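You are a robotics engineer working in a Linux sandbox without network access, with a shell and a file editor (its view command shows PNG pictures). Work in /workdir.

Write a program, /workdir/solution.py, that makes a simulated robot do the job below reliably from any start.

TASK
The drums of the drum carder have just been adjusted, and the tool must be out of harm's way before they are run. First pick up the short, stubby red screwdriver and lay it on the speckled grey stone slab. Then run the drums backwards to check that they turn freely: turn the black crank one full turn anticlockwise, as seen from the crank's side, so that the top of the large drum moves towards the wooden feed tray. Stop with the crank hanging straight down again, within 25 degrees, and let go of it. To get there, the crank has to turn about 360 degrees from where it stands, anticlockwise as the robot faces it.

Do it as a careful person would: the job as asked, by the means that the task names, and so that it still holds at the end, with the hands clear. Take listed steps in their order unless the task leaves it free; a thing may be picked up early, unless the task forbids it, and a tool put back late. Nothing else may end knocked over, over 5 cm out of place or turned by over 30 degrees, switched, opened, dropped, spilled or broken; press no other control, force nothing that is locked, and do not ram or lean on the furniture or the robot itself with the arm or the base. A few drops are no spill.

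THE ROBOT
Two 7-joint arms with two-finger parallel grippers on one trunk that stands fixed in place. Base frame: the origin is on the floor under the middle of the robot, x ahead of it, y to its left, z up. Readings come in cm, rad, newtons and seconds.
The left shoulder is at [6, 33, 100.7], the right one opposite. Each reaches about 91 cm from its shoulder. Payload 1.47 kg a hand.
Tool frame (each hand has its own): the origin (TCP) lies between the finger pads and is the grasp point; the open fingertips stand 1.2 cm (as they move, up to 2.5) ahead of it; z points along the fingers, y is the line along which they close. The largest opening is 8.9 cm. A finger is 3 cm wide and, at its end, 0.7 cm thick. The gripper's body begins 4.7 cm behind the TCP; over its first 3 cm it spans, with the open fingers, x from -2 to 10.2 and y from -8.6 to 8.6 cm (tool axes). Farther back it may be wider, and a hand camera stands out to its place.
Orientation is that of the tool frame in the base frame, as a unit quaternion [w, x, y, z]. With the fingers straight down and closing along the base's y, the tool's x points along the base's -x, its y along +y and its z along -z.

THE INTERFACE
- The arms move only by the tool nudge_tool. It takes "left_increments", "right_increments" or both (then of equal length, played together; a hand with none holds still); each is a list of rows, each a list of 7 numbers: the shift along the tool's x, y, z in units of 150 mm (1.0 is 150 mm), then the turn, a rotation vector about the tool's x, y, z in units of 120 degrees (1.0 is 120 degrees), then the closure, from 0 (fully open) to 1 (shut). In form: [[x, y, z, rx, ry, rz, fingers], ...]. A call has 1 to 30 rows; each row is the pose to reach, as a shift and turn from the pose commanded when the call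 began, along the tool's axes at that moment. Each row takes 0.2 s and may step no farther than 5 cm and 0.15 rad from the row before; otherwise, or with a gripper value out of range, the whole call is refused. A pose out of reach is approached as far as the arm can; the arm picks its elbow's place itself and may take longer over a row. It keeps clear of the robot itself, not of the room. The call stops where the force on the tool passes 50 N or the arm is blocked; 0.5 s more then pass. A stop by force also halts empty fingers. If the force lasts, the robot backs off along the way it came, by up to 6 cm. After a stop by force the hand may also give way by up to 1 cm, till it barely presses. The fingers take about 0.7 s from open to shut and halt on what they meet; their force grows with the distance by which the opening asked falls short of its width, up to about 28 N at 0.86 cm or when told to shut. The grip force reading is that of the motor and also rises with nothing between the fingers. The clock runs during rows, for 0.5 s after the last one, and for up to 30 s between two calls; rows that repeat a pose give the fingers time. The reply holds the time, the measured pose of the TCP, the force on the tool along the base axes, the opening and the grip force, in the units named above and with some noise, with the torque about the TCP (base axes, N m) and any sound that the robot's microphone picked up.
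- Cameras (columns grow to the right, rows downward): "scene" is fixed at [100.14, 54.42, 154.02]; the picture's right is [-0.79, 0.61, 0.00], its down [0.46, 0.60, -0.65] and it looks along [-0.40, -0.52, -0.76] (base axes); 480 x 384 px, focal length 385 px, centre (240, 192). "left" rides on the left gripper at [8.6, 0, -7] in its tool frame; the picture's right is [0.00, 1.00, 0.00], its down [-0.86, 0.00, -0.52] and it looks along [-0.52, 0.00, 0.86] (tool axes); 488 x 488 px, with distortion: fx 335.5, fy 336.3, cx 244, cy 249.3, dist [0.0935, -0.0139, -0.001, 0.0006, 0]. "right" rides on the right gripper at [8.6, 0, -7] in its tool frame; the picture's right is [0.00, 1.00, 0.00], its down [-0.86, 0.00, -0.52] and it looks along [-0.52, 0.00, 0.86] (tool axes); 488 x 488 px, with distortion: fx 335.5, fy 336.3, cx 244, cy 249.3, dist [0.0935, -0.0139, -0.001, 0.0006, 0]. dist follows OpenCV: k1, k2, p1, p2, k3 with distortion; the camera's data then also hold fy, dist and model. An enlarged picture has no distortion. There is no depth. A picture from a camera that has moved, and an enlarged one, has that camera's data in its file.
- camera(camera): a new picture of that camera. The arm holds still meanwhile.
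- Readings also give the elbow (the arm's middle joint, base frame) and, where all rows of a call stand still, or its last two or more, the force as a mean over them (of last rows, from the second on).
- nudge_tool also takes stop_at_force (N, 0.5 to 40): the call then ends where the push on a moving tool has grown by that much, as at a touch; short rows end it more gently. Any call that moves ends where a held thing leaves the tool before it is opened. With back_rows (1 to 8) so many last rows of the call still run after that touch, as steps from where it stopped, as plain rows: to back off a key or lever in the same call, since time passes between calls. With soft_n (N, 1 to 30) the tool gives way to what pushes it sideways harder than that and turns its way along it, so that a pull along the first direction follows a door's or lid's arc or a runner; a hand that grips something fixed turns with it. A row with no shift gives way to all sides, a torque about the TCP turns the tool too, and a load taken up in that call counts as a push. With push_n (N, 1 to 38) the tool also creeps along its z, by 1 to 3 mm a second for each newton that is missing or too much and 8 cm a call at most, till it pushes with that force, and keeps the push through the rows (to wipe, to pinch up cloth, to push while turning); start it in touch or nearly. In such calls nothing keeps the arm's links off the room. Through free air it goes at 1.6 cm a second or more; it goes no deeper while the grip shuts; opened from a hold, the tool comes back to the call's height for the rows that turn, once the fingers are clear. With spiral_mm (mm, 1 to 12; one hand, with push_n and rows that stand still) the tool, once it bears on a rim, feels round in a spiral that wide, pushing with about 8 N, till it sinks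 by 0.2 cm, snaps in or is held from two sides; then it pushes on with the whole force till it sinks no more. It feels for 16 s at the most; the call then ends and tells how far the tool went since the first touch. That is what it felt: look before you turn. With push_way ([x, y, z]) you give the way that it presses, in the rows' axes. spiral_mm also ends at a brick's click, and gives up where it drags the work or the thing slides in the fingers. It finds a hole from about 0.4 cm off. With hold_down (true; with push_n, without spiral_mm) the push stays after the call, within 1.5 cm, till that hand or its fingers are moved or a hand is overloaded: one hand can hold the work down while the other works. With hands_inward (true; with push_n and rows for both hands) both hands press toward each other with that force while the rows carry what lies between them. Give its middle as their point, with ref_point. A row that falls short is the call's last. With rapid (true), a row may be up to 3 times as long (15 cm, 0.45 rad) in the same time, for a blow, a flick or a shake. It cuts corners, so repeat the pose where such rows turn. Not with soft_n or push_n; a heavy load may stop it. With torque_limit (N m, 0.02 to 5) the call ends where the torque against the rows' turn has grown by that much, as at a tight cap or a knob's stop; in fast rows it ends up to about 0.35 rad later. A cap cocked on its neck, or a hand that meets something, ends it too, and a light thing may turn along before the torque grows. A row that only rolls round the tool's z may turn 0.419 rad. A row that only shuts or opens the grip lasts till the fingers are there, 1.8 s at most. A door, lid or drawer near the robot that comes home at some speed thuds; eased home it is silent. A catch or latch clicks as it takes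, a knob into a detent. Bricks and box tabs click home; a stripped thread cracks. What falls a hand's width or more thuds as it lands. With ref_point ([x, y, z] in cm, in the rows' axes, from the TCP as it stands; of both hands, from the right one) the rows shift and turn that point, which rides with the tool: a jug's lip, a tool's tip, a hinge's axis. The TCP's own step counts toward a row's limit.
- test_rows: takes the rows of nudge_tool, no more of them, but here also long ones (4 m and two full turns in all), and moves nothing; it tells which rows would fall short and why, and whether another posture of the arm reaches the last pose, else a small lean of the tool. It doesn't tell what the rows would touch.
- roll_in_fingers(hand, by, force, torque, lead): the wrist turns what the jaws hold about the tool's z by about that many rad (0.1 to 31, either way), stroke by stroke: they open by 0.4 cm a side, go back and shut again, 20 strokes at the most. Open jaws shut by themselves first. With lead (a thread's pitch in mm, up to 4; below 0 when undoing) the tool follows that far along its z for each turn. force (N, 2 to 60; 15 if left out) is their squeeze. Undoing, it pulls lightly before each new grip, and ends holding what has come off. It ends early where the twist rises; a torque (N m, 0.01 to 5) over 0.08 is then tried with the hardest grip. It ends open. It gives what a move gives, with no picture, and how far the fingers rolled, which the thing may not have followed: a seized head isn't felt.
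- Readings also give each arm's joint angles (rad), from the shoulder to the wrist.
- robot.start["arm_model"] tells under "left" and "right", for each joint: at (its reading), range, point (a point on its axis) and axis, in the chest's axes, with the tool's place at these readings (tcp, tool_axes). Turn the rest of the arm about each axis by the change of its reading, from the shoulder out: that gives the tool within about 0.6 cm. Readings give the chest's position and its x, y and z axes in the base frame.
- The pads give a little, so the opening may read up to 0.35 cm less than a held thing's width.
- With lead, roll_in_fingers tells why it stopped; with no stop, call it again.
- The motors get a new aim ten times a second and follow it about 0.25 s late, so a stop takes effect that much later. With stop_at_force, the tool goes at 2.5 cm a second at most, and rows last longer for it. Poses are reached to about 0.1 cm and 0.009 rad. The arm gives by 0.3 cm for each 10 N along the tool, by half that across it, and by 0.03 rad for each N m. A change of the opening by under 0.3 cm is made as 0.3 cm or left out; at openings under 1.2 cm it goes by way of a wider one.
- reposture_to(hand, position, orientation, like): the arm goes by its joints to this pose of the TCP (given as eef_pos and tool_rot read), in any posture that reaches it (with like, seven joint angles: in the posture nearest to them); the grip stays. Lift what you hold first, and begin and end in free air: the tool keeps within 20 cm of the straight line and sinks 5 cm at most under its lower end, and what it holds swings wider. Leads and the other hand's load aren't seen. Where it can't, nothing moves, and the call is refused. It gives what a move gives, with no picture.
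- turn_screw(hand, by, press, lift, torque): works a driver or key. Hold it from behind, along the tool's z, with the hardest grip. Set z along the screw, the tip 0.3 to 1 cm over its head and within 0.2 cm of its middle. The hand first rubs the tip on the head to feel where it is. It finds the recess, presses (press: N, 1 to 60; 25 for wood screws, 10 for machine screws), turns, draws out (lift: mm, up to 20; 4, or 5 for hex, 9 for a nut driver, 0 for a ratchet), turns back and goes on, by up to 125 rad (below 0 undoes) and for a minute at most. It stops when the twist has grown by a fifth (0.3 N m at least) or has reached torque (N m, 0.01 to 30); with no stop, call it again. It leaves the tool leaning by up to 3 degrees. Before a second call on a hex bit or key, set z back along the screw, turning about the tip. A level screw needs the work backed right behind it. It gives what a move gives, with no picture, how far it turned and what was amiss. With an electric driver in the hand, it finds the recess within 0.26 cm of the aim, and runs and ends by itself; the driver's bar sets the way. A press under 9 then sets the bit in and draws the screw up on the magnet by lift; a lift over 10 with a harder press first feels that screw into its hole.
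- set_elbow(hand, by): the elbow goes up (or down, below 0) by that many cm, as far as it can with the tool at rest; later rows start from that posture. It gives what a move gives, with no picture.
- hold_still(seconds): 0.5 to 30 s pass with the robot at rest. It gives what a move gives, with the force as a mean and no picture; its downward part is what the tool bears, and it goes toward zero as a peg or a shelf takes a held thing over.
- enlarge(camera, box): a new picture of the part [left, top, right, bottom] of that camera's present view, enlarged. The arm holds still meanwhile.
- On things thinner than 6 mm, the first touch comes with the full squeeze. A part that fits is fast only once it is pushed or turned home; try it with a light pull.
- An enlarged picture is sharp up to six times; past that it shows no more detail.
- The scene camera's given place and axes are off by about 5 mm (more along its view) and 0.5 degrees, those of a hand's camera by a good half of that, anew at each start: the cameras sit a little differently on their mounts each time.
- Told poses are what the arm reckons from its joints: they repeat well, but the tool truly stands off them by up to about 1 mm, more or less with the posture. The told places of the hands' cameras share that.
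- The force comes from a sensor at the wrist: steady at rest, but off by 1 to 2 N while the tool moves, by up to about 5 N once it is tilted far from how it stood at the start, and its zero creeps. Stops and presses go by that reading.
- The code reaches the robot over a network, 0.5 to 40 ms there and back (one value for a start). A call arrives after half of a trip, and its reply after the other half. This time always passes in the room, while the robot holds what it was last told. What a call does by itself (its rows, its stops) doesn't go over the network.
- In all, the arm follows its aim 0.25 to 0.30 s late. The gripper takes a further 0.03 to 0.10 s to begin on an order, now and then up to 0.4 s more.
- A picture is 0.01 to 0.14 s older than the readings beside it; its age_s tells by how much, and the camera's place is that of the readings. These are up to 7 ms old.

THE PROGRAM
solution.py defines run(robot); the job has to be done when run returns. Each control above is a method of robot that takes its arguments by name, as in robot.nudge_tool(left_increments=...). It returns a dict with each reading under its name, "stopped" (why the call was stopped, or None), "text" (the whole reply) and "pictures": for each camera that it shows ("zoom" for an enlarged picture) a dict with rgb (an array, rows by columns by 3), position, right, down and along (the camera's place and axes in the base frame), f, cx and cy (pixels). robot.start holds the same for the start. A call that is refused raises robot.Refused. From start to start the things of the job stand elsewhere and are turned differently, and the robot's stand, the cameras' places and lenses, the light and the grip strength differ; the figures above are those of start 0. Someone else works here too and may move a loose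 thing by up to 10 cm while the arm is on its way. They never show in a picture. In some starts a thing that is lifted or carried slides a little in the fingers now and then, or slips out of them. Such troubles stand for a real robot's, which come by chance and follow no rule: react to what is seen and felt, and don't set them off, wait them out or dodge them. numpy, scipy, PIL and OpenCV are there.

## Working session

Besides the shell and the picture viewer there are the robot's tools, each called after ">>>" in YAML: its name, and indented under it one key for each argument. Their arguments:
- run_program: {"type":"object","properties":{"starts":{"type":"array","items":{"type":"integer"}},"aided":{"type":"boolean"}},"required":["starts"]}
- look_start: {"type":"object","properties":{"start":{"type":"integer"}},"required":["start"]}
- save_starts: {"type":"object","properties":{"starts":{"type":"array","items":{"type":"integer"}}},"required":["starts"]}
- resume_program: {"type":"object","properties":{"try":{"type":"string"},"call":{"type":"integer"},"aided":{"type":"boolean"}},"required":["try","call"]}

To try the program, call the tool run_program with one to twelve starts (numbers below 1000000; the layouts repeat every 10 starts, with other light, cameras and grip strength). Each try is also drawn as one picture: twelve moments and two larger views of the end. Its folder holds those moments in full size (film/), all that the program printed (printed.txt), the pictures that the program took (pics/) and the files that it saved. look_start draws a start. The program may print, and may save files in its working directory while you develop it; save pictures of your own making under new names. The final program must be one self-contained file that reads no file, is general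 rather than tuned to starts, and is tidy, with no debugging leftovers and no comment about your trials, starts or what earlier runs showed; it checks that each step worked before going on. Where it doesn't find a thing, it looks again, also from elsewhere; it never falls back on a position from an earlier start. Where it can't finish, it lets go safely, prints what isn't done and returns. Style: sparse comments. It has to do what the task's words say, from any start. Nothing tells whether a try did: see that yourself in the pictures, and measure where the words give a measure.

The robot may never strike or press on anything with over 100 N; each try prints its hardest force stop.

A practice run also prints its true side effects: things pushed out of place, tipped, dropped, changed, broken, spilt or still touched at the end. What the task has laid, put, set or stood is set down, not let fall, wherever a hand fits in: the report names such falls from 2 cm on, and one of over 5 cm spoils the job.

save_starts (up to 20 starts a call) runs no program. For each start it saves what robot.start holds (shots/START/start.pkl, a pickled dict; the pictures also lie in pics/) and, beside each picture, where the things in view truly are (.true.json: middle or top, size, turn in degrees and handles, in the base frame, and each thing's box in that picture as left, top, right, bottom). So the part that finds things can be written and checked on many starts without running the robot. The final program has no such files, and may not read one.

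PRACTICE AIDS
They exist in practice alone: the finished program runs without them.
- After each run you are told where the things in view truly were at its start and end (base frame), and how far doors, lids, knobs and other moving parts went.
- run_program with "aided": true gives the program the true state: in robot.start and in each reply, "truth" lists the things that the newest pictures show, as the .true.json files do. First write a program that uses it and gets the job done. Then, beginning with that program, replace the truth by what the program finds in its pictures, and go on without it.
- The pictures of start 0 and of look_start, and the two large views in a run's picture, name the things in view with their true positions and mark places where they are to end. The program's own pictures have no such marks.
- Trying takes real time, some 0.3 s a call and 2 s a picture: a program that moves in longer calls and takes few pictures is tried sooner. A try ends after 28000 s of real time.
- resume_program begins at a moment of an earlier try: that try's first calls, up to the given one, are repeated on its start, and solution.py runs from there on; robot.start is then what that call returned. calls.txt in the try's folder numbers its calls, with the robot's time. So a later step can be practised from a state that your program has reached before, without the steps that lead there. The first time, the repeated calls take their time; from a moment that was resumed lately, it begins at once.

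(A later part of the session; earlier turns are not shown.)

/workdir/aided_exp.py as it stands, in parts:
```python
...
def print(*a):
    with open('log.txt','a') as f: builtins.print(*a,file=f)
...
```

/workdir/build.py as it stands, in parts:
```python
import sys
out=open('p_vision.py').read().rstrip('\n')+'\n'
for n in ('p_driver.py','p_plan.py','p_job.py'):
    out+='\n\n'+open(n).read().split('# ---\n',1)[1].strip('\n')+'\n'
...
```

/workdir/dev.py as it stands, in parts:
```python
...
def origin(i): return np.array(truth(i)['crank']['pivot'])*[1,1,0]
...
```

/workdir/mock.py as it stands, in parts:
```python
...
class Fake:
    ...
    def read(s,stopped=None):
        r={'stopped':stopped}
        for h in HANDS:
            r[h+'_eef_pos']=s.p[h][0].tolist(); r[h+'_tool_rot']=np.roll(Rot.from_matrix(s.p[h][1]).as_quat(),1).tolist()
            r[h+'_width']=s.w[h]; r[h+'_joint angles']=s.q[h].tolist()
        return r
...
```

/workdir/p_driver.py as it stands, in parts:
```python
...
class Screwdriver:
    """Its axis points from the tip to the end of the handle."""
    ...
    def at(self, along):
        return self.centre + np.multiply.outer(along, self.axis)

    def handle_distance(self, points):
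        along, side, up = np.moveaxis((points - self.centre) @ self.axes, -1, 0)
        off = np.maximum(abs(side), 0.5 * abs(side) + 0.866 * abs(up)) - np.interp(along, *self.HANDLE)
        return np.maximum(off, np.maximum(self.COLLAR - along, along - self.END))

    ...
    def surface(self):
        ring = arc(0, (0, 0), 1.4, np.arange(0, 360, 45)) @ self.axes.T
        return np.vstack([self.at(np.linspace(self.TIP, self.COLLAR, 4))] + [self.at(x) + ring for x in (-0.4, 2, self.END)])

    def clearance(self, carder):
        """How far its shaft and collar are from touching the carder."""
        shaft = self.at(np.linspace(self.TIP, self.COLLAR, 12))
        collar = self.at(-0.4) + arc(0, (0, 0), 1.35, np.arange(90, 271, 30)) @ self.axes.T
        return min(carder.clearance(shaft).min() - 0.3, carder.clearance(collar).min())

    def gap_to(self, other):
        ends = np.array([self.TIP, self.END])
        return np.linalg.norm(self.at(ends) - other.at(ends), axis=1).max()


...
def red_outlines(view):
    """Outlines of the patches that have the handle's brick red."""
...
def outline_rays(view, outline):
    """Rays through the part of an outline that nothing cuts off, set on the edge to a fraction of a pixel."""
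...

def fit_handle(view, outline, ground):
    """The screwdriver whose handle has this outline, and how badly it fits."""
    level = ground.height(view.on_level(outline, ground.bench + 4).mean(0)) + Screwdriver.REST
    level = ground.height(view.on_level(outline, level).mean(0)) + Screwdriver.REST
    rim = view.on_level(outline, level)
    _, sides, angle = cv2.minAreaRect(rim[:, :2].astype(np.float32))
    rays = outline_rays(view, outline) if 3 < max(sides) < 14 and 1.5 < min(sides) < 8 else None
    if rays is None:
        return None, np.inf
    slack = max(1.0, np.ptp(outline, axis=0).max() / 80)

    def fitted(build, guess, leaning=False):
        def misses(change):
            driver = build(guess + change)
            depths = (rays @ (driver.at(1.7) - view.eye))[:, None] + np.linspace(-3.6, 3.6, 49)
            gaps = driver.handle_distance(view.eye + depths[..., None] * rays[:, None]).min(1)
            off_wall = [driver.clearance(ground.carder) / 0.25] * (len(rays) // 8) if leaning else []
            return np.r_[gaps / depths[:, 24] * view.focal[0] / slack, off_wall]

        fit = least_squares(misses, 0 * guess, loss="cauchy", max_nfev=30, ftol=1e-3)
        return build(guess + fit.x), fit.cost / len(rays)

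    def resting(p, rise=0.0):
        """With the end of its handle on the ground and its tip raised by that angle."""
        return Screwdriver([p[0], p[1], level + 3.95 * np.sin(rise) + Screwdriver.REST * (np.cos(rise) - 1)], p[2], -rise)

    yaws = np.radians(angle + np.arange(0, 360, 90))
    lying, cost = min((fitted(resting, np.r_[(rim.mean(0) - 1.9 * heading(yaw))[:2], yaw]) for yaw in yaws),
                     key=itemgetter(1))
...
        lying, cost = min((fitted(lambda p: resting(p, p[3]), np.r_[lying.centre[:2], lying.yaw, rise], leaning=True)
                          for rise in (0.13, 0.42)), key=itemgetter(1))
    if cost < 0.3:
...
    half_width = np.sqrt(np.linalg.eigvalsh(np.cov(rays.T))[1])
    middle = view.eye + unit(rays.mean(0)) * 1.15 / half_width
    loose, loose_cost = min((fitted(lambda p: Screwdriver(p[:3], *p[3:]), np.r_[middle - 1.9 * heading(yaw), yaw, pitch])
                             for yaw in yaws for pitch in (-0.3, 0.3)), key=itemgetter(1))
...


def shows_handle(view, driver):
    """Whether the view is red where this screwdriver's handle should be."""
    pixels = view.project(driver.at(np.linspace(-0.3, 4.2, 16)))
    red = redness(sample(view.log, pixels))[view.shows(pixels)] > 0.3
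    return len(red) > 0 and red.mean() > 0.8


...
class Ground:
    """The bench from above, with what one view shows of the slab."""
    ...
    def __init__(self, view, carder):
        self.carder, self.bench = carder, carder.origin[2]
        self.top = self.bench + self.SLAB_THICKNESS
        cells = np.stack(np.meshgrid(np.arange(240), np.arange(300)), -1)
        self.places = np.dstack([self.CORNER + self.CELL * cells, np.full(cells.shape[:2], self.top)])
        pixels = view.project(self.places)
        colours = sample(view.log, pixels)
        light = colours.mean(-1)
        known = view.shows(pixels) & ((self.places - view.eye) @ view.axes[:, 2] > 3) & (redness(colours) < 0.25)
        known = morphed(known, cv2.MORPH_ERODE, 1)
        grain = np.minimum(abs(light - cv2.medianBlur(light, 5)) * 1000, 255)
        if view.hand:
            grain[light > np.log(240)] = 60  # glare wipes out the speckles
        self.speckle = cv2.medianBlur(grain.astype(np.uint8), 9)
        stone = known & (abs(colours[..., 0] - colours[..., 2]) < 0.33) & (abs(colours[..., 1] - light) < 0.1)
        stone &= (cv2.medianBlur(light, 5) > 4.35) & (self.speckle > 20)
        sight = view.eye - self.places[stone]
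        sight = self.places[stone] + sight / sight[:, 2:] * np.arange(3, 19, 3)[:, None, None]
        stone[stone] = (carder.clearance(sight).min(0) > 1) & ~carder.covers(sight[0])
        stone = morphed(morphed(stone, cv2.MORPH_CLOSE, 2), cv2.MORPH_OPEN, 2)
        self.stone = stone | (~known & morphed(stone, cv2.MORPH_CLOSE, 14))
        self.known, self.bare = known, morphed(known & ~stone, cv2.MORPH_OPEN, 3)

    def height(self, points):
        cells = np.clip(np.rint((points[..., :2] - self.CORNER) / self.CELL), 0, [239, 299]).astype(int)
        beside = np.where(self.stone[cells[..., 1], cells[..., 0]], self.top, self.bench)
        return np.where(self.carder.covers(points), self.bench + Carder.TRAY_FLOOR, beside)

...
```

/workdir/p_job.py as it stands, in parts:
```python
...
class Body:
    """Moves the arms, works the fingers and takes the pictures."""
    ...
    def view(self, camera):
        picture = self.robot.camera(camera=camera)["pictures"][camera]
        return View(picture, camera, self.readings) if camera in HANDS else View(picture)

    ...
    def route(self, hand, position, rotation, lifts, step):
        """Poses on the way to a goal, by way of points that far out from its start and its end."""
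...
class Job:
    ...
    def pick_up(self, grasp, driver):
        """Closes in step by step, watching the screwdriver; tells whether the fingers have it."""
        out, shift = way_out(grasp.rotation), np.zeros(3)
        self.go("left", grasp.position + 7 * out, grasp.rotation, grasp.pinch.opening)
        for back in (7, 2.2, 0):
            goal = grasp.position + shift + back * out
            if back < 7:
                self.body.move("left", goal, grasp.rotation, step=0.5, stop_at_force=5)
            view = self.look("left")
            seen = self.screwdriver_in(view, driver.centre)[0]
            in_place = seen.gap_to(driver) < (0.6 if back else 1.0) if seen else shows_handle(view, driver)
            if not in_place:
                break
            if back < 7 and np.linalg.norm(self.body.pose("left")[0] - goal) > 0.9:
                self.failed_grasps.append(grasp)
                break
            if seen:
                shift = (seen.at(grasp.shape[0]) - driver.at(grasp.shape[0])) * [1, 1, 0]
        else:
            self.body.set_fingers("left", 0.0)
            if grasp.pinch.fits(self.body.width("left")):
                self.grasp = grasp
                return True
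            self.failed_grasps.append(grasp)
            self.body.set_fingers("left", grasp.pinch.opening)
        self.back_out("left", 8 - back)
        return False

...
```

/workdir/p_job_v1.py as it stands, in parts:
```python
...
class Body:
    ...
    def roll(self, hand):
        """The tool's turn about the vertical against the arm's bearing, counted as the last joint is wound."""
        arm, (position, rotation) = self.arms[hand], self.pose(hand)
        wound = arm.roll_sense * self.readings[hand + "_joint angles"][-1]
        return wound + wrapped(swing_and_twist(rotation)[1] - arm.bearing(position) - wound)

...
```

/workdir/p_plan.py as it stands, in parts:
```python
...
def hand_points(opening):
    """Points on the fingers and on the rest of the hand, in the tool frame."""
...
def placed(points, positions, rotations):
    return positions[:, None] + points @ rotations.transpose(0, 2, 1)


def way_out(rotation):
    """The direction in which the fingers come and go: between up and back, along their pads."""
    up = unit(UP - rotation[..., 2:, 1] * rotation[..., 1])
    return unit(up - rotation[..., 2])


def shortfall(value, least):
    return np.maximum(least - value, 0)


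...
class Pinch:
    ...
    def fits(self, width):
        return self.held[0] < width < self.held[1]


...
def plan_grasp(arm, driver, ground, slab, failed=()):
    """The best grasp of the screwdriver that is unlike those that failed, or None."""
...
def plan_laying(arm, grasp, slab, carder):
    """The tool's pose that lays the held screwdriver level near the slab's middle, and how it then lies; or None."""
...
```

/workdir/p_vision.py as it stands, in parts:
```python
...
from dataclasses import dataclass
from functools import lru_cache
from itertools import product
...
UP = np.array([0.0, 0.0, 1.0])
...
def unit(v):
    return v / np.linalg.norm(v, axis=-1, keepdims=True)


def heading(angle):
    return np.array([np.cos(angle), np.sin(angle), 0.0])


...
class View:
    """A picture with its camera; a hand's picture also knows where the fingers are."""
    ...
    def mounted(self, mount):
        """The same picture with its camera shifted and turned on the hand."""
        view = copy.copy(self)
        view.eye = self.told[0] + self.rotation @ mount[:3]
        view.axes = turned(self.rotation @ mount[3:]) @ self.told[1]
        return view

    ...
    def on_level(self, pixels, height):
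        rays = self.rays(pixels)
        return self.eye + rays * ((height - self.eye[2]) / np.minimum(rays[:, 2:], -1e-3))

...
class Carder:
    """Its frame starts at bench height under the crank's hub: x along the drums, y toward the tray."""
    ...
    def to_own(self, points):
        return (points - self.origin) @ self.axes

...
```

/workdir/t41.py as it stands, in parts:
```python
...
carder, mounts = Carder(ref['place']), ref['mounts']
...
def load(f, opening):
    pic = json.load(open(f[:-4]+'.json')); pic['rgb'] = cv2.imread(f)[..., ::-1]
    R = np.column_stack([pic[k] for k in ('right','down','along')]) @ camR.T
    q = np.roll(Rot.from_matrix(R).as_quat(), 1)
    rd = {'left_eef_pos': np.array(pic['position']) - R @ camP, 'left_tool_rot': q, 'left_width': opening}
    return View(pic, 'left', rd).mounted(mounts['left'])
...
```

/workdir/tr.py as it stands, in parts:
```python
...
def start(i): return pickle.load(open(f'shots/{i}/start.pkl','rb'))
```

```bash
cd /workdir && grep -v "^   [0-9l]" runs/036_start33/log.txt | cut -c1-150 | grep -v "carries\|slab_middle\|plan_grasp" | sed -n 28,110p
```

```text
pick_up  -> True
plan_laying  -> ([56.36 22.66 84.8 ], #, D[[59.13 19.78 83.07] own [-15.58  24.36   3.07] yaw 314.5 pitch 0.0])
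FORCED DROP 0.6088900553973337 [-3.26 24.21 13.46]
lay_on_slab RAISED Slipped()
view 10 left TRUE stubby [72.0, 8.1, 81.3] yaw -158.0 tilt 120 TRUE granit [59.8, 20.3, 80.8] yaw 2.0 tilt 0
fit_handle  -> (D[[75.09 10.1  81.33] own [ 2.56 28.76  1.33] yaw 212.6 pitch -0.0], 0.65)
view 11 left TRUE stubby [72.0, 8.1, 81.3] yaw -158.0 tilt 120 TRUE granit [59.8, 20.3, 80.8] yaw 2.0 tilt 0
fit_handle  -> (D[[72.16  8.15 81.33] own [ 1.87 25.32  1.33] yaw 22.8 pitch -0.0], 0.26)
pick_up  -> False
view 12 left TRUE stubby [72.0, 8.1, 81.3] yaw -158.0 tilt 120 TRUE granit [59.8, 20.3, 80.8] yaw 2.0 tilt 0
fit_handle  -> (D[[72.13  8.12 81.33] own [ 1.87 25.27  1.33] yaw 22.9 pitch -0.0], 0.27)
plan_drag  -> DR[left way [-0.31  9.28  0.  ] z [ 0.89 -0.31 -0.32] at [-0.05 25.07  4.94] sc 4.5]
draw_out  -> [78.46 14.91 81.33]
view 13 left TRUE stubby [78.4, 15.0, 81.3] yaw -157.0 tilt 120 TRUE granit [59.8, 20.3, 80.8] yaw 2.0 tilt 0
fit_handle  -> (D[[78.42 15.   81.33] own [ 1.46 34.58  1.33] yaw 22.7 pitch -0.0], 0.28)
view 14 left TRUE stubby [78.4, 15.0, 81.3] yaw -157.0 tilt 120 TRUE granit [59.8, 20.3, 80.8] yaw 2.0 tilt 0
fit_handle  -> (D[[78.38 14.99 81.33] own [ 1.44 34.55  1.33] yaw 23.3 pitch -0.0], 0.14)
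view 15 left TRUE stubby [78.4, 15.0, 81.3] yaw -157.0 tilt 120 TRUE granit [59.8, 20.3, 80.8] yaw 2.0 tilt 0
fit_handle  -> (D[[78.37 14.99 81.33] own [ 1.44 34.54  1.33] yaw 23.2 pitch -0.0], 0.11)
view 16 left TRUE stubby [78.4, 15.0, 81.3] yaw -157.0 tilt 120 TRUE granit [59.8, 20.3, 80.8] yaw 2.0 tilt 0
fit_handle  -> (D[[78.34 15.02 81.33] own [ 1.39 34.54  1.33] yaw 23.0 pitch -0.0], 0.12)
pick_up  -> True
lay_on_slab RAISED Slipped()
view 17 left TRUE stubby [77.5, 14.1, 81.3] yaw -159.0 tilt 60 TRUE granit [59.8, 20.3, 80.8] yaw 2.0 tilt 0
fit_handle  -> (D[[77.51 14.07 81.33] own [ 1.48 33.29  1.33] yaw 20.9 pitch -0.0], 0.17)
view 18 left TRUE stubby [77.5, 14.1, 81.3] yaw -159.0 tilt 60 TRUE granit [59.8, 20.3, 80.8] yaw 2.0 tilt 0
fit_handle  -> (D[[77.5  14.09 81.33] own [ 1.45 33.3   1.33] yaw 20.7 pitch -0.0], 0.15)
view 19 left TRUE stubby [77.5, 14.1, 81.3] yaw -159.0 tilt 60 TRUE granit [59.8, 20.3, 80.8] yaw 2.0 tilt 0
fit_handle  -> (D[[77.44 14.07 81.33] own [ 1.42 33.24  1.33] yaw 20.5 pitch -0.0], 0.12)
view 20 left TRUE stubby [77.5, 14.1, 81.3] yaw -159.0 tilt 60 TRUE granit [59.8, 20.3, 80.8] yaw 2.0 tilt 0
fit_handle  -> (D[[77.42 14.08 81.33] own [ 1.4  33.23  1.33] yaw 20.2 pitch -0.0], 0.15)
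pick_up  -> True
plan_laying  -> ([60.83 20.43 84.81], #, D[[59.13 19.78 83.07] own [-15.58  24.36   3.07] yaw 20.9 pitch 0.0])
lay_on_slab RAISED Slipped()
view 21 left TRUE stubby [75.3, 16.0, 81.3] yaw -157.0 tilt 180 TRUE granit [59.8, 20.3, 80.8] yaw 2.0 tilt 0
fit_handle  -> (D[[75.28 15.98 81.33] own [-1.45 33.07  1.33] yaw 23.8 pitch -0.0], 0.18)
view 22 left TRUE stubby [75.3, 16.0, 81.3] yaw -157.0 tilt 180 TRUE granit [59.8, 20.3, 80.8] yaw 2.0 tilt 0
fit_handle  -> (D[[75.27 15.98 81.33] own [-1.46 33.06  1.33] yaw 23.5 pitch -0.0], 0.15)
view 23 left TRUE stubby [75.3, 16.0, 81.3] yaw -157.0 tilt 180 TRUE granit [59.8, 20.3, 80.8] yaw 2.0 tilt 0
fit_handle  -> (D[[75.21 15.89 81.33] own [-1.44 32.96  1.33] yaw 23.6 pitch -0.0], 0.11)
view 24 left TRUE stubby [75.3, 16.0, 81.3] yaw -157.0 tilt 180 TRUE granit [59.8, 20.3, 80.8] yaw 2.0 tilt 0
fit_handle  -> (D[[75.24 15.93 81.33] own [-1.45 33.    1.33] yaw 23.5 pitch -0.0], 0.13)
pick_up  -> True
plan_laying  -> ([61.47 20.81 84.81], #, D[[59.13 19.78 83.07] own [-15.58  24.36   3.07] yaw 23.8 pitch 0.0])
lay_on_slab RAISED Slipped()
view 25 left TRUE stubby [67.6, 17.6, 82.9] yaw -154.0 tilt 180 TRUE granit [59.8, 20.3, 80.8] yaw 2.0 tilt 0
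fit_handle  -> (D[[67.54 17.54 82.93] own [-8.04 28.71  2.93] yaw 26.8 pitch -0.0], 0.13)
view 26 left TRUE stubby [67.6, 17.6, 82.9] yaw -154.0 tilt 180 TRUE granit [59.8, 20.3, 80.8] yaw 2.0 tilt 0
fit_handle  -> (D[[67.54 17.54 82.66] own [-8.04 28.71  2.66] yaw 26.5 pitch 9.5], 0.15)
pick_up  -> False
view 27 left TRUE stubby [67.6, 17.6, 82.9] yaw -154.0 tilt 180 TRUE granit [59.8, 20.3, 80.8] yaw 2.0 tilt 0
fit_handle  -> (D[[67.57 17.58 82.93] own [-8.05 28.76  2.93] yaw 26.5 pitch -0.0], 0.18)
view 28 left TRUE stubby [67.6, 17.6, 82.9] yaw -154.0 tilt 180 TRUE granit [59.8, 20.3, 80.8] yaw 2.0 tilt 0
fit_handle  -> (D[[67.5  17.56 82.74] own [-8.08 28.7   2.74] yaw 26.7 pitch 7.7], 0.15)
pick_up  -> False
view 29 left TRUE stubby [67.6, 17.6, 82.9] yaw -154.0 tilt 180 TRUE granit [59.8, 20.3, 80.8] yaw 2.0 tilt 0
fit_handle  -> (D[[67.55 17.56 82.93] own [-8.04 28.73  2.93] yaw 26.6 pitch -0.0], 0.17)
plan_drag  -> DR[left way [8.22 4.98 0.  ] z [ 0.14  0.04 -0.99] at [-10.16  30.38   6.14] sc 7.2]
draw_out  -> [76.89 15.28 82.93]
view 30 left TRUE stubby [68.5, 16.8, 82.9] yaw 175.0 tilt 180 TRUE granit [59.8, 20.3, 80.8] yaw 2.0 tilt 0
fit_handle  -> (None, inf)
fit_handle  -> (D[[68.96 16.25 81.33] own [-6.12 28.8   1.33] yaw 363.0 pitch -0.0], 0.26)
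view 31 left TRUE stubby [68.5, 16.8, 82.9] yaw 175.0 tilt 180 TRUE granit [59.8, 20.3, 80.8] yaw 2.0 tilt 0
fit_handle  -> (D[[68.45 16.81 82.88] own [-6.88 28.84  2.88] yaw 355.5 pitch 6.0], 0.11)
pick_up  -> False
view 32 left TRUE stubby [68.5, 16.8, 82.9] yaw 175.0 tilt 180 TRUE granit [59.8, 20.3, 80.8] yaw 2.0 tilt 0
fit_handle  -> (D[[68.41 16.83 82.83] own [-6.92 28.82  2.83] yaw 355.3 pitch 8.0], 0.15)
view 33 left TRUE stubby [68.5, 16.8, 82.9] yaw 175.0 tilt 180 TRUE granit [59.8, 20.3, 80.8] yaw 2.0 tilt 0
fit_handle  -> (D[[68.47 16.81 83.15] own [-6.86 28.85  3.15] yaw 355.8 pitch -0.2], 0.08)
pick_up  -> False
view 34 left TRUE stubby [68.5, 16.8, 82.9] yaw 175.0 tilt 180 TRUE granit [59.8, 20.3, 80.8] yaw 2.0 tilt 0
fit_handle  -> (D[[68.48 16.8  82.88] own [-6.85 28.85  2.88] yaw 355.6 pitch 10.2], 0.10)
plan_drag  -> DR[left way [7.47 6.55 0.  ] z [ 0.2   0.14 -0.97] at [-4.61 30.66  7.3 ] sc 6.0]
draw_out  -> [78.4  16.17 82.88]
view 35 left TRUE stubby [71.9, 17.2, 82.9] yaw 175.0 tilt 160 TRUE granit [59.8, 20.3, 80.8] yaw 2.0 tilt 0
fit_handle  -> (D[[71.86 16.98 81.33] own [-4.58 31.36  1.33] yaw 359.8 pitch -0.0], 0.22)
view 36 left TRUE stubby [71.9, 17.2, 82.9] yaw 175.0 tilt 160 TRUE granit [59.8, 20.3, 80.8] yaw 2.0 tilt 0
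fit_handle  -> (D[[71.92 17.23 82.98] own [-4.72 31.58  2.98] yaw 355.5 pitch -10.7], 0.09)
pick_up  -> False
view 37 left TRUE stubby [71.9, 17.2, 82.9] yaw 175.0 tilt 160 TRUE granit [59.8, 20.3, 80.8] yaw 2.0 tilt 0
fit_handle  -> (D[[72.13 17.24 83.71] own [-4.58 31.74  3.71] yaw -4.5 pitch -30.5], 0.10)
view 38 left TRUE stubby [71.9, 17.2, 82.9] yaw 175.0 tilt 160 TRUE granit [59.8, 20.3, 80.8] yaw 2.0 tilt 0
fit_handle  -> (D[[71.9  17.27 83.09] own [-4.76 31.6   3.09] yaw 355.2 pitch -17.4], 0.04)
```

```bash
cd /workdir && awk '/^view 16 /,/^view 25 /' runs/036_start33/log.txt | grep -v "^view\|fit_handle\|plan_grasp" | cut -c1-190; python3 - <<'E'
import pickle, cv2, numpy as np
ims=[]
for n in (25,26,28,30,31,33,35,37):
    d=pickle.load(open(f'/workdir/runs/036_start33/v{n}.pkl','rb')); im=cv2.resize(d['pic']['rgb'][...,::-1],(360,360)).copy()
    cv2.putText(im,str(n),(5,25),0,0.8,(0,255,255),2); ims.append(im)
cv2.imwrite('/workdir/v/x.png',np.vstack([np.hstack(ims[:4]),np.hstack(ims[4:])]))
E
```

```text
   141.1 l n4 [80.36 15.89 83.1 ] err 0.07 w 3.07 F [0.1, 0.2, 0.4]  q [ 0.5  1.  -0.4] 
pick_up  -> True
   142.4 l n3 [79.63 15.59 86.95] err 0.07 w 0.0 F [0.1, 0.3, 0.2]  q [ 0.5  1.  -0.4] stopped in row 3 (left hand): the held thing left the tool; the commanded pose is now the measured one
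   143.8 l n4 [79.69 15.57 86.94] err 0.02 w 0.0 F [-0.3, -0.1, 0.1]  q [ 0.5  1.  -0.4] 
lay_on_slab RAISED Slipped()
   145.5 l n4 [79.69 15.57 86.92] err 0.00 w 4.54 F [-0.2, 0.2, 0.2]  q [ 0.5  1.  -0.4] 
   147.3 l n6 [77.89 14.77 96.72] err 0.05 w 4.54 F [0.0, 0.1, 0.0]  q [ 0.6  0.8 -0.4] 
   150.8 l n2 [77.92 14.23 89.93] err 0.09 w 4.54 F [0.2, -0.3, 0.0]  q [ 0.6  0.9 -0.4] 
   153.5 l n10 [78.8  14.58 85.23] err 0.07 w 4.54 F [0.0, -0.1, -0.1] 5 q [ 0.5  0.9 -0.4] 
   155.1 l n5 [79.15 14.71 83.07] err 0.04 w 4.54 F [0.0, 0.0, 0.1] 5 q [ 0.5  1.  -0.4] 
   156.9 l n4 [79.16 14.69 83.1 ] err 0.01 w 3.07 F [-0.1, 0.2, 0.2]  q [ 0.5  1.  -0.4] 
pick_up  -> True
   158.0 l n3 [78.41 14.44 87.03] err 0.06 w 2.59 F [0.0, -0.1, -0.2]  q [ 0.6  0.9 -0.4] 
plan_laying  -> ([60.83 20.43 84.81], #, D[[59.13 19.78 83.07] own [-15.58  24.36   3.07] yaw 20.9 pitch 0.0])
   158.5 l n10 [60.83 20.43 88.81] err 18.45 w 0.0 F [-0.3, 0.3, 0.7]  q [ 0.6  0.9 -0.4] stopped in row 1 (left hand): the held thing left the tool; the commanded pose is now the measured o
   159.9 l n4 [78.2  14.47 87.05] err 0.02 w 0.0 F [-0.1, 0.1, 0.1]  q [ 0.6  0.9 -0.4] 
lay_on_slab RAISED Slipped()
   161.6 l n4 [78.21 14.45 87.06] err 0.00 w 4.61 F [-0.1, 0.3, 0.2]  q [ 0.6  0.9 -0.4] 
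   163.4 l n6 [76.33 13.8  96.86] err 0.10 w 4.61 F [0.1, -0.2, -0.1]  q [ 0.6  0.7 -0.4] 
   166.8 l n3 [76.35 16.45 89.93] err 0.16 w 4.61 F [0.1, 0.0, 0.2]  q [ 0.6  0.8 -0.4] 
   169.6 l n10 [77.21 16.82 85.23] err 0.09 w 4.61 F [-0.2, 0.3, 0.4] 5 q [ 0.6  0.9 -0.4] 
   171.2 l n5 [77.55 16.91 83.07] err 0.03 w 4.61 F [-0.1, 0.0, 0.1] 5 q [ 0.5  0.9 -0.4] 
   172.8 l n4 [77.57 16.89 83.05] err 0.02 w 3.07 F [0.1, 0.5, 0.3]  q [ 0.5  0.9 -0.4] 
pick_up  -> True
   174.0 l n3 [76.84 16.59 86.98] err 0.08 w 3.07 F [-0.1, 0.4, -0.2]  q [ 0.6  0.8 -0.4] 
plan_laying  -> ([61.47 20.81 84.81], #, D[[59.13 19.78 83.07] own [-15.58  24.36   3.07] yaw 23.8 pitch 0.0])
   175.9 l n9 [61.47 20.81 88.81] err 4.36 w 0.0 F [-0.3, 0.4, 0.1]  q [ 0.8  0.4 -0.5] stopped in row 7 (left hand): the held thing left the tool; the commanded pose is now the measured one
   177.2 l n4 [65.62 19.6  88.32] err 0.03 w 0.0 F [-0.1, 0.0, 0.3]  q [ 0.8  0.4 -0.5] 
lay_on_slab RAISED Slipped()
   179.0 l n4 [65.65 19.61 88.32] err 0.00 w 4.54 F [0.2, 0.0, 0.3]  q [ 0.8  0.4 -0.5] 
   180.8 l n6 [63.82 18.85 98.12] err 0.09 w 4.54 F [-0.1, 0.1, 0.0]  q [ 0.8  0.2 -0.6] 
```

View /workdir/v/x.png

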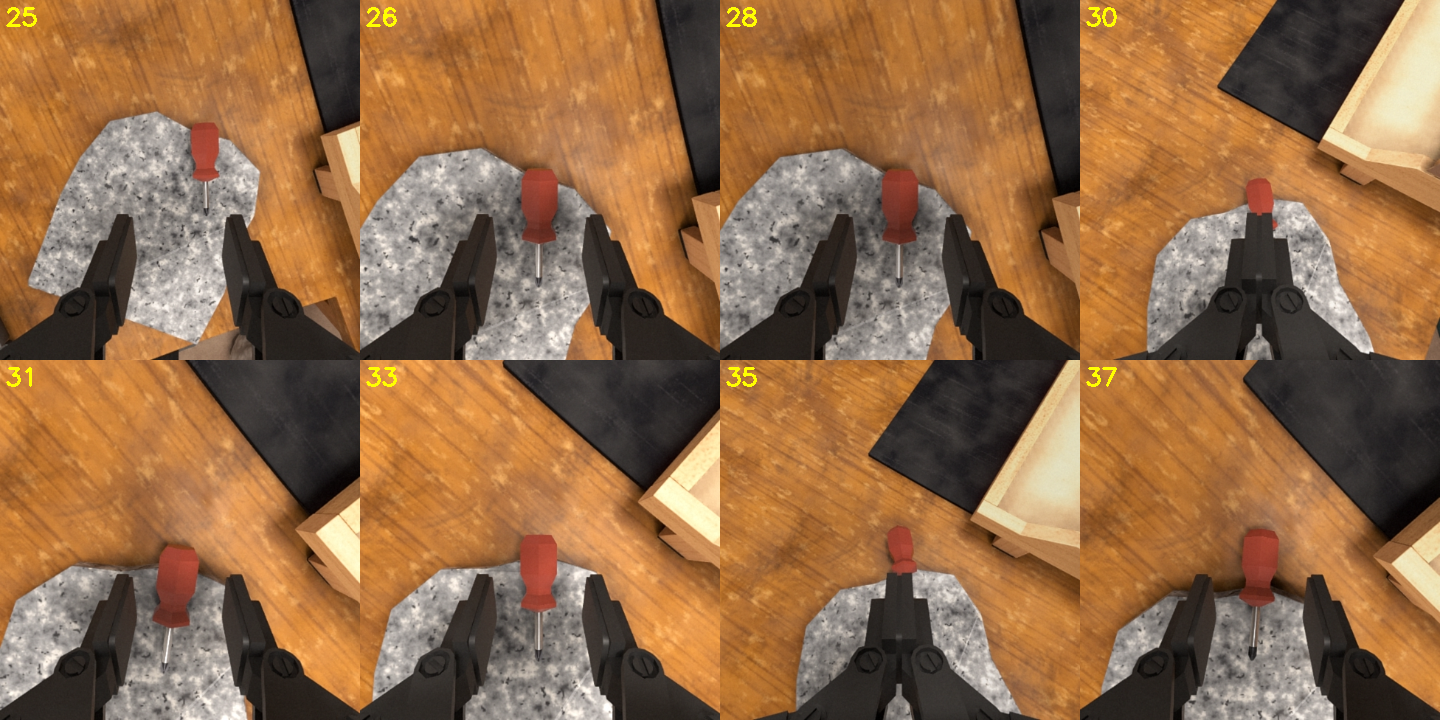

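```bash
cd /workdir && cp p_driver.py p_driver_v4.py && python3 - <<'E'
s=open('p_driver.py').read()
a=s.index('def fit_handle'); b=s.index('def shows_handle')
new='''def fit_handle(view, outline, ground):
    """The screwdriver whose handle has this outline, and how badly it fits."""
    rims = {level: view.on_level(outline, level + Screwdriver.REST) for level in (ground.tray, ground.top, ground.bench)}
    levels = [level for level, rim in rims.items() if level in ground.height(rim)] or list(rims)
    _, sides, angle = cv2.minAreaRect(rims[levels[0]][:, :2].astype(np.float32))
    rays = outline_rays(view, outline) if 3 < max(sides) < 14 and 1.5 < min(sides) < 8 else None
    if rays is None:
        return None, np.inf
    slack = max(1.0, np.ptp(outline, axis=0).max() / 80)

    def fitted(build, guess, leaning=False):
        def misses(change):
            driver = build(*(guess + change))
            depths = (rays @ (driver.at(1.7) - view.eye))[:, None] + np.linspace(-3.6, 3.6, 49)
            gaps = driver.handle_distance(view.eye + depths[..., None] * rays[:, None]).min(1)
            off_wall = [driver.clearance(ground.carder) / 0.25] * (len(rays) // 8) if leaning else []
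            return np.r_[gaps / depths[:, 24] * view.focal[0] / slack, off_wall]

        fit = least_squares(misses, 0 * guess, loss="cauchy", max_nfev=30, ftol=1e-3)
        return build(*(guess + fit.x)), fit.cost / len(rays)

    def resting(level, x, y, yaw, rise=0.0):
        """With the end of its handle on that level and its tip raised by the rise."""
        return Screwdriver([x, y, level + 3.95 * np.sin(rise) + Screwdriver.REST * np.cos(rise)], yaw, -rise)

    def free(x, y, z, yaw, pitch):
        return Screwdriver([x, y, z], yaw, pitch)

    yaws = np.radians(angle + np.arange(0, 360, 90))
    lying, cost = min((fitted(partial(resting, level), np.r_[(rims[level].mean(0) - 1.9 * heading(yaw))[:2], yaw])
                       for level in levels for yaw in yaws), key=itemgetter(1))
    if ground.carder.clearance(lying.at(np.linspace(lying.TIP, lying.COLLAR, 9))).min() < -0.25:
        lying, cost = min((fitted(partial(resting, lying.centre[2] - lying.REST), np.r_[lying.centre[:2], lying.yaw, rise],
                                  leaning=True) for rise in (0.13, 0.42)), key=itemgetter(1))
    if cost < 0.3:
        return lying, cost
    half_width = np.sqrt(np.linalg.eigvalsh(np.cov(rays.T))[1])
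    middle = view.eye + unit(rays.mean(0)) * 1.15 / half_width
    loose, loose_cost = min((fitted(free, np.r_[middle - 1.9 * heading(yaw), yaw, pitch])
                             for yaw in yaws for pitch in (-0.3, 0.3)), key=itemgetter(1))
    propped = loose.gap_to(lying) > 1.2 and -1 < loose.centre[2] - ground.bench < 16 and abs(loose.pitch) < 1
    return (loose, loose_cost) if propped and loose_cost < 0.5 * cost else (lying, cost)


'''
s=s[:a]+new+s[b:]
s=s.replace('''    def gap_to(self, other):
        ends = np.array([self.TIP, self.END])
        return np.linalg.norm(self.at(ends) - other.at(ends), axis=1).max()
''','''    def gap_to(self, other, stretch=(TIP, END)):
        return np.linalg.norm(self.at(stretch) - other.at(stretch), axis=1).max()
''')
s=s.replace('''        self.top = self.bench + self.SLAB_THICKNESS
''','''        self.top, self.tray = self.bench + self.SLAB_THICKNESS, self.bench + Carder.TRAY_FLOOR
''')
s=s.replace("self.bench + Carder.TRAY_FLOOR, beside)","self.tray, beside)")
open('p_driver.py','w').write(s)
s=open('p_vision.py').read().replace("from functools import lru_cache","from functools import lru_cache, partial")
open('p_vision.py','w').write(s)
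E
cat t44.py; grep -n "def covers" -A4 p_vision.py; nproc; ls runs/*/v*.pkl | wc -l
```

```text
import pickle, glob, sys, numpy as np, re
from multiprocessing import Pool
from solution import *
import t41
def show(name, v, carder, T):
    g = Ground(v, carder); out = []
    for o in red_outlines(v):
        d, c = fit_handle(v, o, g)
        if d is None or np.linalg.norm(d.centre - T['centre']) > 6: continue
        tz = T['centre'][2] - 80
        out.append(f"{name} z{tz:.1f}: {d.centre - T['centre']} p{np.degrees(-d.pitch):.0f} c{c:.2f}")
    return out
def one(f):
    d = pickle.load(open(f, 'rb'))
    if d.get('cam') != 'left' or not d.get('truth') or d.get('place') is None or not d.get('mounts'): return []
    T = [t for t in d['truth'] if 'stubby' in t['name']]
    if not T or 0.3 < d['last']['left_width'] < 0.95: return []
    carder = Carder(d['place'])
    if carder.to_own(np.array(T[0]['centre']))[0] > 9.3 or not carder.covers(np.array(T[0]['centre'])): return []
    return show(f[5:-4].replace('_start','_'), View(d['pic'], 'left', d['last']).mounted(d['mounts']['left']), carder, T[0])
if __name__ == '__main__':
    np.set_printoptions(precision=1, suppress=True)
    cv2.setNumThreads(1)
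    L = sum(Pool().map(one, sorted(glob.glob('runs/0[23]*/v*.pkl')), 4), [])
    for n in (25,29,31,34,41,50,55,60,63):
        L += show(n, t41.load(f'runs/028_start7333/pics/{n:03d}_left.png', 1.7), t41.carder, dict(centre=[74.2,5.3,87.6], tilt=22, yaw=135))
    print(re.sub(' +', ' ', ' | '.join(L)))
264:    def covers(self, points):
265-        x, y, _ = np.moveaxis(self.to_own(points), -1, 0)
266-        return (x > 2.95) & (x < 31.3) & (y > -11.7) & (y < 28.1)
267-
268-    def crank_point(self, angle, along, radius=CRANK_RADIUS):
2
1271
```

```bash
cd /workdir && cat > t46.py <<'E'
import pickle, glob, sys, numpy as np
from multiprocessing import Pool
import p_driver as N, p_driver_v4 as O
from p_vision import *
def one(f):
    d = pickle.load(open(f, 'rb'))
    if d.get('cam') != 'left' or not d.get('truth') or d.get('place') is None or not d.get('mounts'): return None
    T = [t for t in d['truth'] if 'stubby' in t['name']]
    if not T: return None
    T=T[0]; w=d['last']['left_width']
    if np.linalg.norm(np.array(d['last']['left_eef_pos'])-T['centre'])<5 and (0.3<w<0.95 or 2.4<w<3.3 and d['last']['left_gripper_force']>5): return None
    carder = Carder(d['place']); v=View(d['pic'], 'left', d['last']).mounted(d['mounts']['left']); out=[]
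    for M in (O,N):
        g=M.Ground(v,carder); fits=[M.fit_handle(v,o,g) for o in M.red_outlines(v)]
        fits=[x for x in fits if x[1]<0.75]
        if not fits: out.append(None); continue
        dr,c=min(fits,key=lambda x:np.linalg.norm(x[0].centre-T['centre']))
        out.append(np.r_[dr.centre-T['centre'],np.degrees(dr.pitch),c])
    return f,T['centre'],out
if __name__ == '__main__':
    np.set_printoptions(precision=2, suppress=True)
    cv2.setNumThreads(1)
    L=[x for x in Pool(2).map(one, sorted(glob.glob('runs/0[123]*/v*.pkl')), 4) if x]
    pickle.dump(L,open('t46.pkl','wb'))
    print(len(L))
    for f,c,(o,n) in L:
        if (o is None)!=(n is None) or o is not None and abs(o-n)[:3].max()>0.15: print(f[5:-4],c[2],o,n)
    for k in (0,1):
        e=np.array([np.linalg.norm(x[2][k][:3]) for x in L if x[2][k] is not None]); print(len(e),np.percentile(e,[50,90,97,99]),(e>0.8).sum())
E
time python3 t46.py
```

```text
614
017_start15/v12 82.9 [-0.   -0.05  0.3  -1.75  0.08] [-0.09  0.07  0.07 -0.    0.14]
017_start15/v27 82.9 [ 0.03 -0.09  0.3  -3.66  0.12] [-0.08  0.03  0.07 -0.    0.17]
017_start16/v08 82.9 [ 0.05  0.04  0.2  -1.97  0.14] [-0.08  0.16 -0.05 -0.    0.21]
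020_start16/v08 82.9 [ 0.01  0.03  0.17 -1.14  0.18] [-0.09  0.11 -0.04 -0.    0.24]
036_start33/v26 82.9 [-0.06 -0.06 -0.24  9.54  0.15] [-0.03 -0.05  0.03 -0.    0.16]
036_start33/v28 82.9 [-0.1  -0.04 -0.16  7.75  0.15] [-0.08 -0.02  0.03 -0.    0.16]
036_start33/v38 82.9 [  0.     0.07   0.19 -17.36   0.04] [ 0.01  0.07  0.03 -0.    0.14]
588 [0.12 0.27 0.48 1.61] 12
588 [0.12 0.26 0.48 1.61] 12
real	0m48.960s
user	1m34.189s
sys	0m1.493s
```

```bash
cd /workdir && python3 - <<'E'
s=open('p_job.py').read()
s=s.replace("seen.gap_to(driver) < (0.6 if back else 1.0) if seen else shows_handle(view, driver)","seen.gap_to(driver, grasp.pinch.stretch) < (0.6 if back else 1) if seen else shows_handle(view, driver)")
open('p_job.py','w').write(s)
E
awk 'length>125' p_job.py p_driver.py p_plan.py
cat > t47.py <<'E'
import pickle, types
from p_job import *
np.set_printoptions(precision=1, suppress=True, linewidth=200)
st=pickle.load(open('shots/56/start.pkl','rb'))
for n in (4,24):
    d=pickle.load(open(f'runs/036_start56/v{n:02d}.pkl','rb'))
    B=Body(types.SimpleNamespace(start=st)); c=Carder(d['place']); v=View(d['pic'],'left',d['last']).mounted(d['mounts']['left']); g=Ground(v,c)
    dr,cost=min((fit_handle(v,o,g) for o in red_outlines(v)),key=itemgetter(1))
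    slab=np.array([45.29,13.67,81.5]); G=plan_grasp(B.arms['left'],dr,g,slab); p,R,laid=plan_laying(B.arms['left'],G,slab,c)
    B.readings=dict(d['last']); B.readings['left_eef_pos']=G.position+4*way_out(G.rotation); B.readings['left_tool_rot']=np.roll(Rot.from_matrix(G.rotation).as_quat(),1)
    load=(G.held.surface()-G.position)@G.rotation; pts=np.vstack([*hand_points(0.6),load])
    print('start',c.to_own(B.readings['left_eef_pos']),'end',c.to_own(p+4*UP))
    for lifts in ((0,0),(2,0),(4,0),(7,0),(10,0),(0,4),(2,4),(2,7),(0,10)):
        P,Q=B.route('left',p+4*UP,R,lifts,0.8); sw=placed(pts,P,Q); rm=np.minimum(c.clearance(sw),sw[...,2]-c.origin[2]-1.6); room=rm.min(1)
        ne=[room[e]+0.3*np.linalg.norm(P-P[e],axis=1) for e in (0,-1)]; sf=shortfall(room,np.minimum(np.minimum(*ne),2.5)-0.2); k=sf.argmax(); j=rm[k].argmin()
        print(lifts,round(sf[k],2),'room',round(room[k],2),'tcp',c.to_own(P[k]),'pt',pts[j],c.to_own(sw[k,j]))
E
python3 t47.py
```

```text
            in_place = seen.gap_to(driver, grasp.pinch.stretch) < (0.6 if back else 1) if seen else shows_handle(view, driver)
start [10.6 23.8 11.6] end [-24.7  22.    8.7]
(0, 0) 2.8 room -0.5 tcp [-4.3 23.  10.4] pt [7.3 0.9 5.5] [ 4.1 20.4  7.6]
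(2, 0) 2.4 room -0.1 tcp [-4.5 23.1 11.5] pt [7.3 0.9 5.5] [ 3.9 20.5  8.7]
(4, 0) 1.84 room 0.46 tcp [-5.5 23.2 12.5] pt [7.6 1.4 4.6] [ 2.8 20.1 10.7]
(7, 0) 1.56 room 0.74 tcp [-5.7 23.3 14.2] pt [7.6 1.4 4.6] [ 2.5 20.2 12.3]
(10, 0) 0.88 room 1.42 tcp [-5.7 23.5 15.9] pt [7.3 0.9 5.5] [ 2.7 20.8 13.1]
(0, 4) 1.94 room 0.36 tcp [-5.3 23.3 12.1] pt [7.3 0.9 5.5] [ 3.  20.6  9.3]
(2, 4) 1.67 room 0.63 tcp [-5.5 23.4 13.2] pt [7.6 1.4 4.6] [ 2.8 20.2 11.4]
(2, 7) 1.37 room 0.93 tcp [-5.6 23.5 14.5] pt [7.6 1.4 4.6] [ 2.6 20.4 12.7]
(0, 10) 1.27 room 1.03 tcp [-4.9 23.6 14.6] pt [7.6 1.4 4.6] [ 3.4 20.6 12.8]
start [ 8.3 23.8 11.6] end [-24.7  21.2   8.8]
(0, 0) 2.58 room -0.28 tcp [-5.  22.7 10.5] pt [7.2 0.9 5.2] [ 3.3 21.4  7.7]
(2, 0) 1.7 room 0.6 tcp [-5.2 22.8 11.6] pt [7.2 0.9 5.2] [ 3.1 21.5  8.8]
(4, 0) 0.91 room 1.39 tcp [-6.2 22.9 12.6] pt [7.2 0.9 5.2] [ 2.2 21.5  9.9]
(7, 0) 0.49 room 1.81 tcp [-5.7 23.1 14.6] pt [7.5 1.4 4.3] [ 2.7 21.4 12.8]
(10, 0) 0.0 room 2.89 tcp [ 8.2 23.8 12.4] pt [-1.6 -0.7  2.5] [ 7.4 24.1  9.5]
(0, 4) 1.33 room 0.97 tcp [-6.  22.9 12.1] pt [7.2 0.9 5.2] [ 2.3 21.5  9.3]
(2, 4) 0.61 room 1.69 tcp [-5.4 23.1 13.2] pt [7.5 1.4 4.3] [ 2.9 21.3 11.4]
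(2, 7) 0.39 room 1.91 tcp [-5.3 23.2 14.4] pt [7.5 1.4 4.3] [ 3.1 21.5 12.6]
(0, 10) 0.77 room 1.53 tcp [ 6.  23.7 12.1] pt [-1.6  1.   2.5] [ 5.3 22.3  9.4]
```

```bash
cd /workdir && for d in $(ls -d runs/01[5-9]_* runs/02*); do [ -f $d/log.txt ] && echo "${d##*start} $(grep -A1 plan_laying $d/log.txt | grep lift | tr -d '\n ' | sed 's/lift//g')"; done | awk '{l=$1%10; a[l]=a[l]" "$1":"$2} END{for(k in a) print k,a[k]}' | sort
```

```text
0  10: 10:(2,0) 300:(4,0) 410:(4,0)
1  11: 61: 301:(2,0) 411:(2,0)
2  12:7 302:(4,2) 412:(4,2)
3  13: 303:(4,2) 413:(4,2) 7333:(4,2)
4  14: 304:(2,0) 414:(2,0)
5  15: 15:(4,15)(15,0) 305:(2,4)(4,2)(4,2) 415:(4,4)
6  206: 16: 16: 306:(4,2) 416:(4,2)(4,0)
7  17:(10,0) 307:(4,2) 417:(4,2)
8  18: 308:(4,0) 418:(4,0)(4,0)
9  19: 309:(2,0) 419:(2,0) 429:(2,0) 439:(2,0)
```

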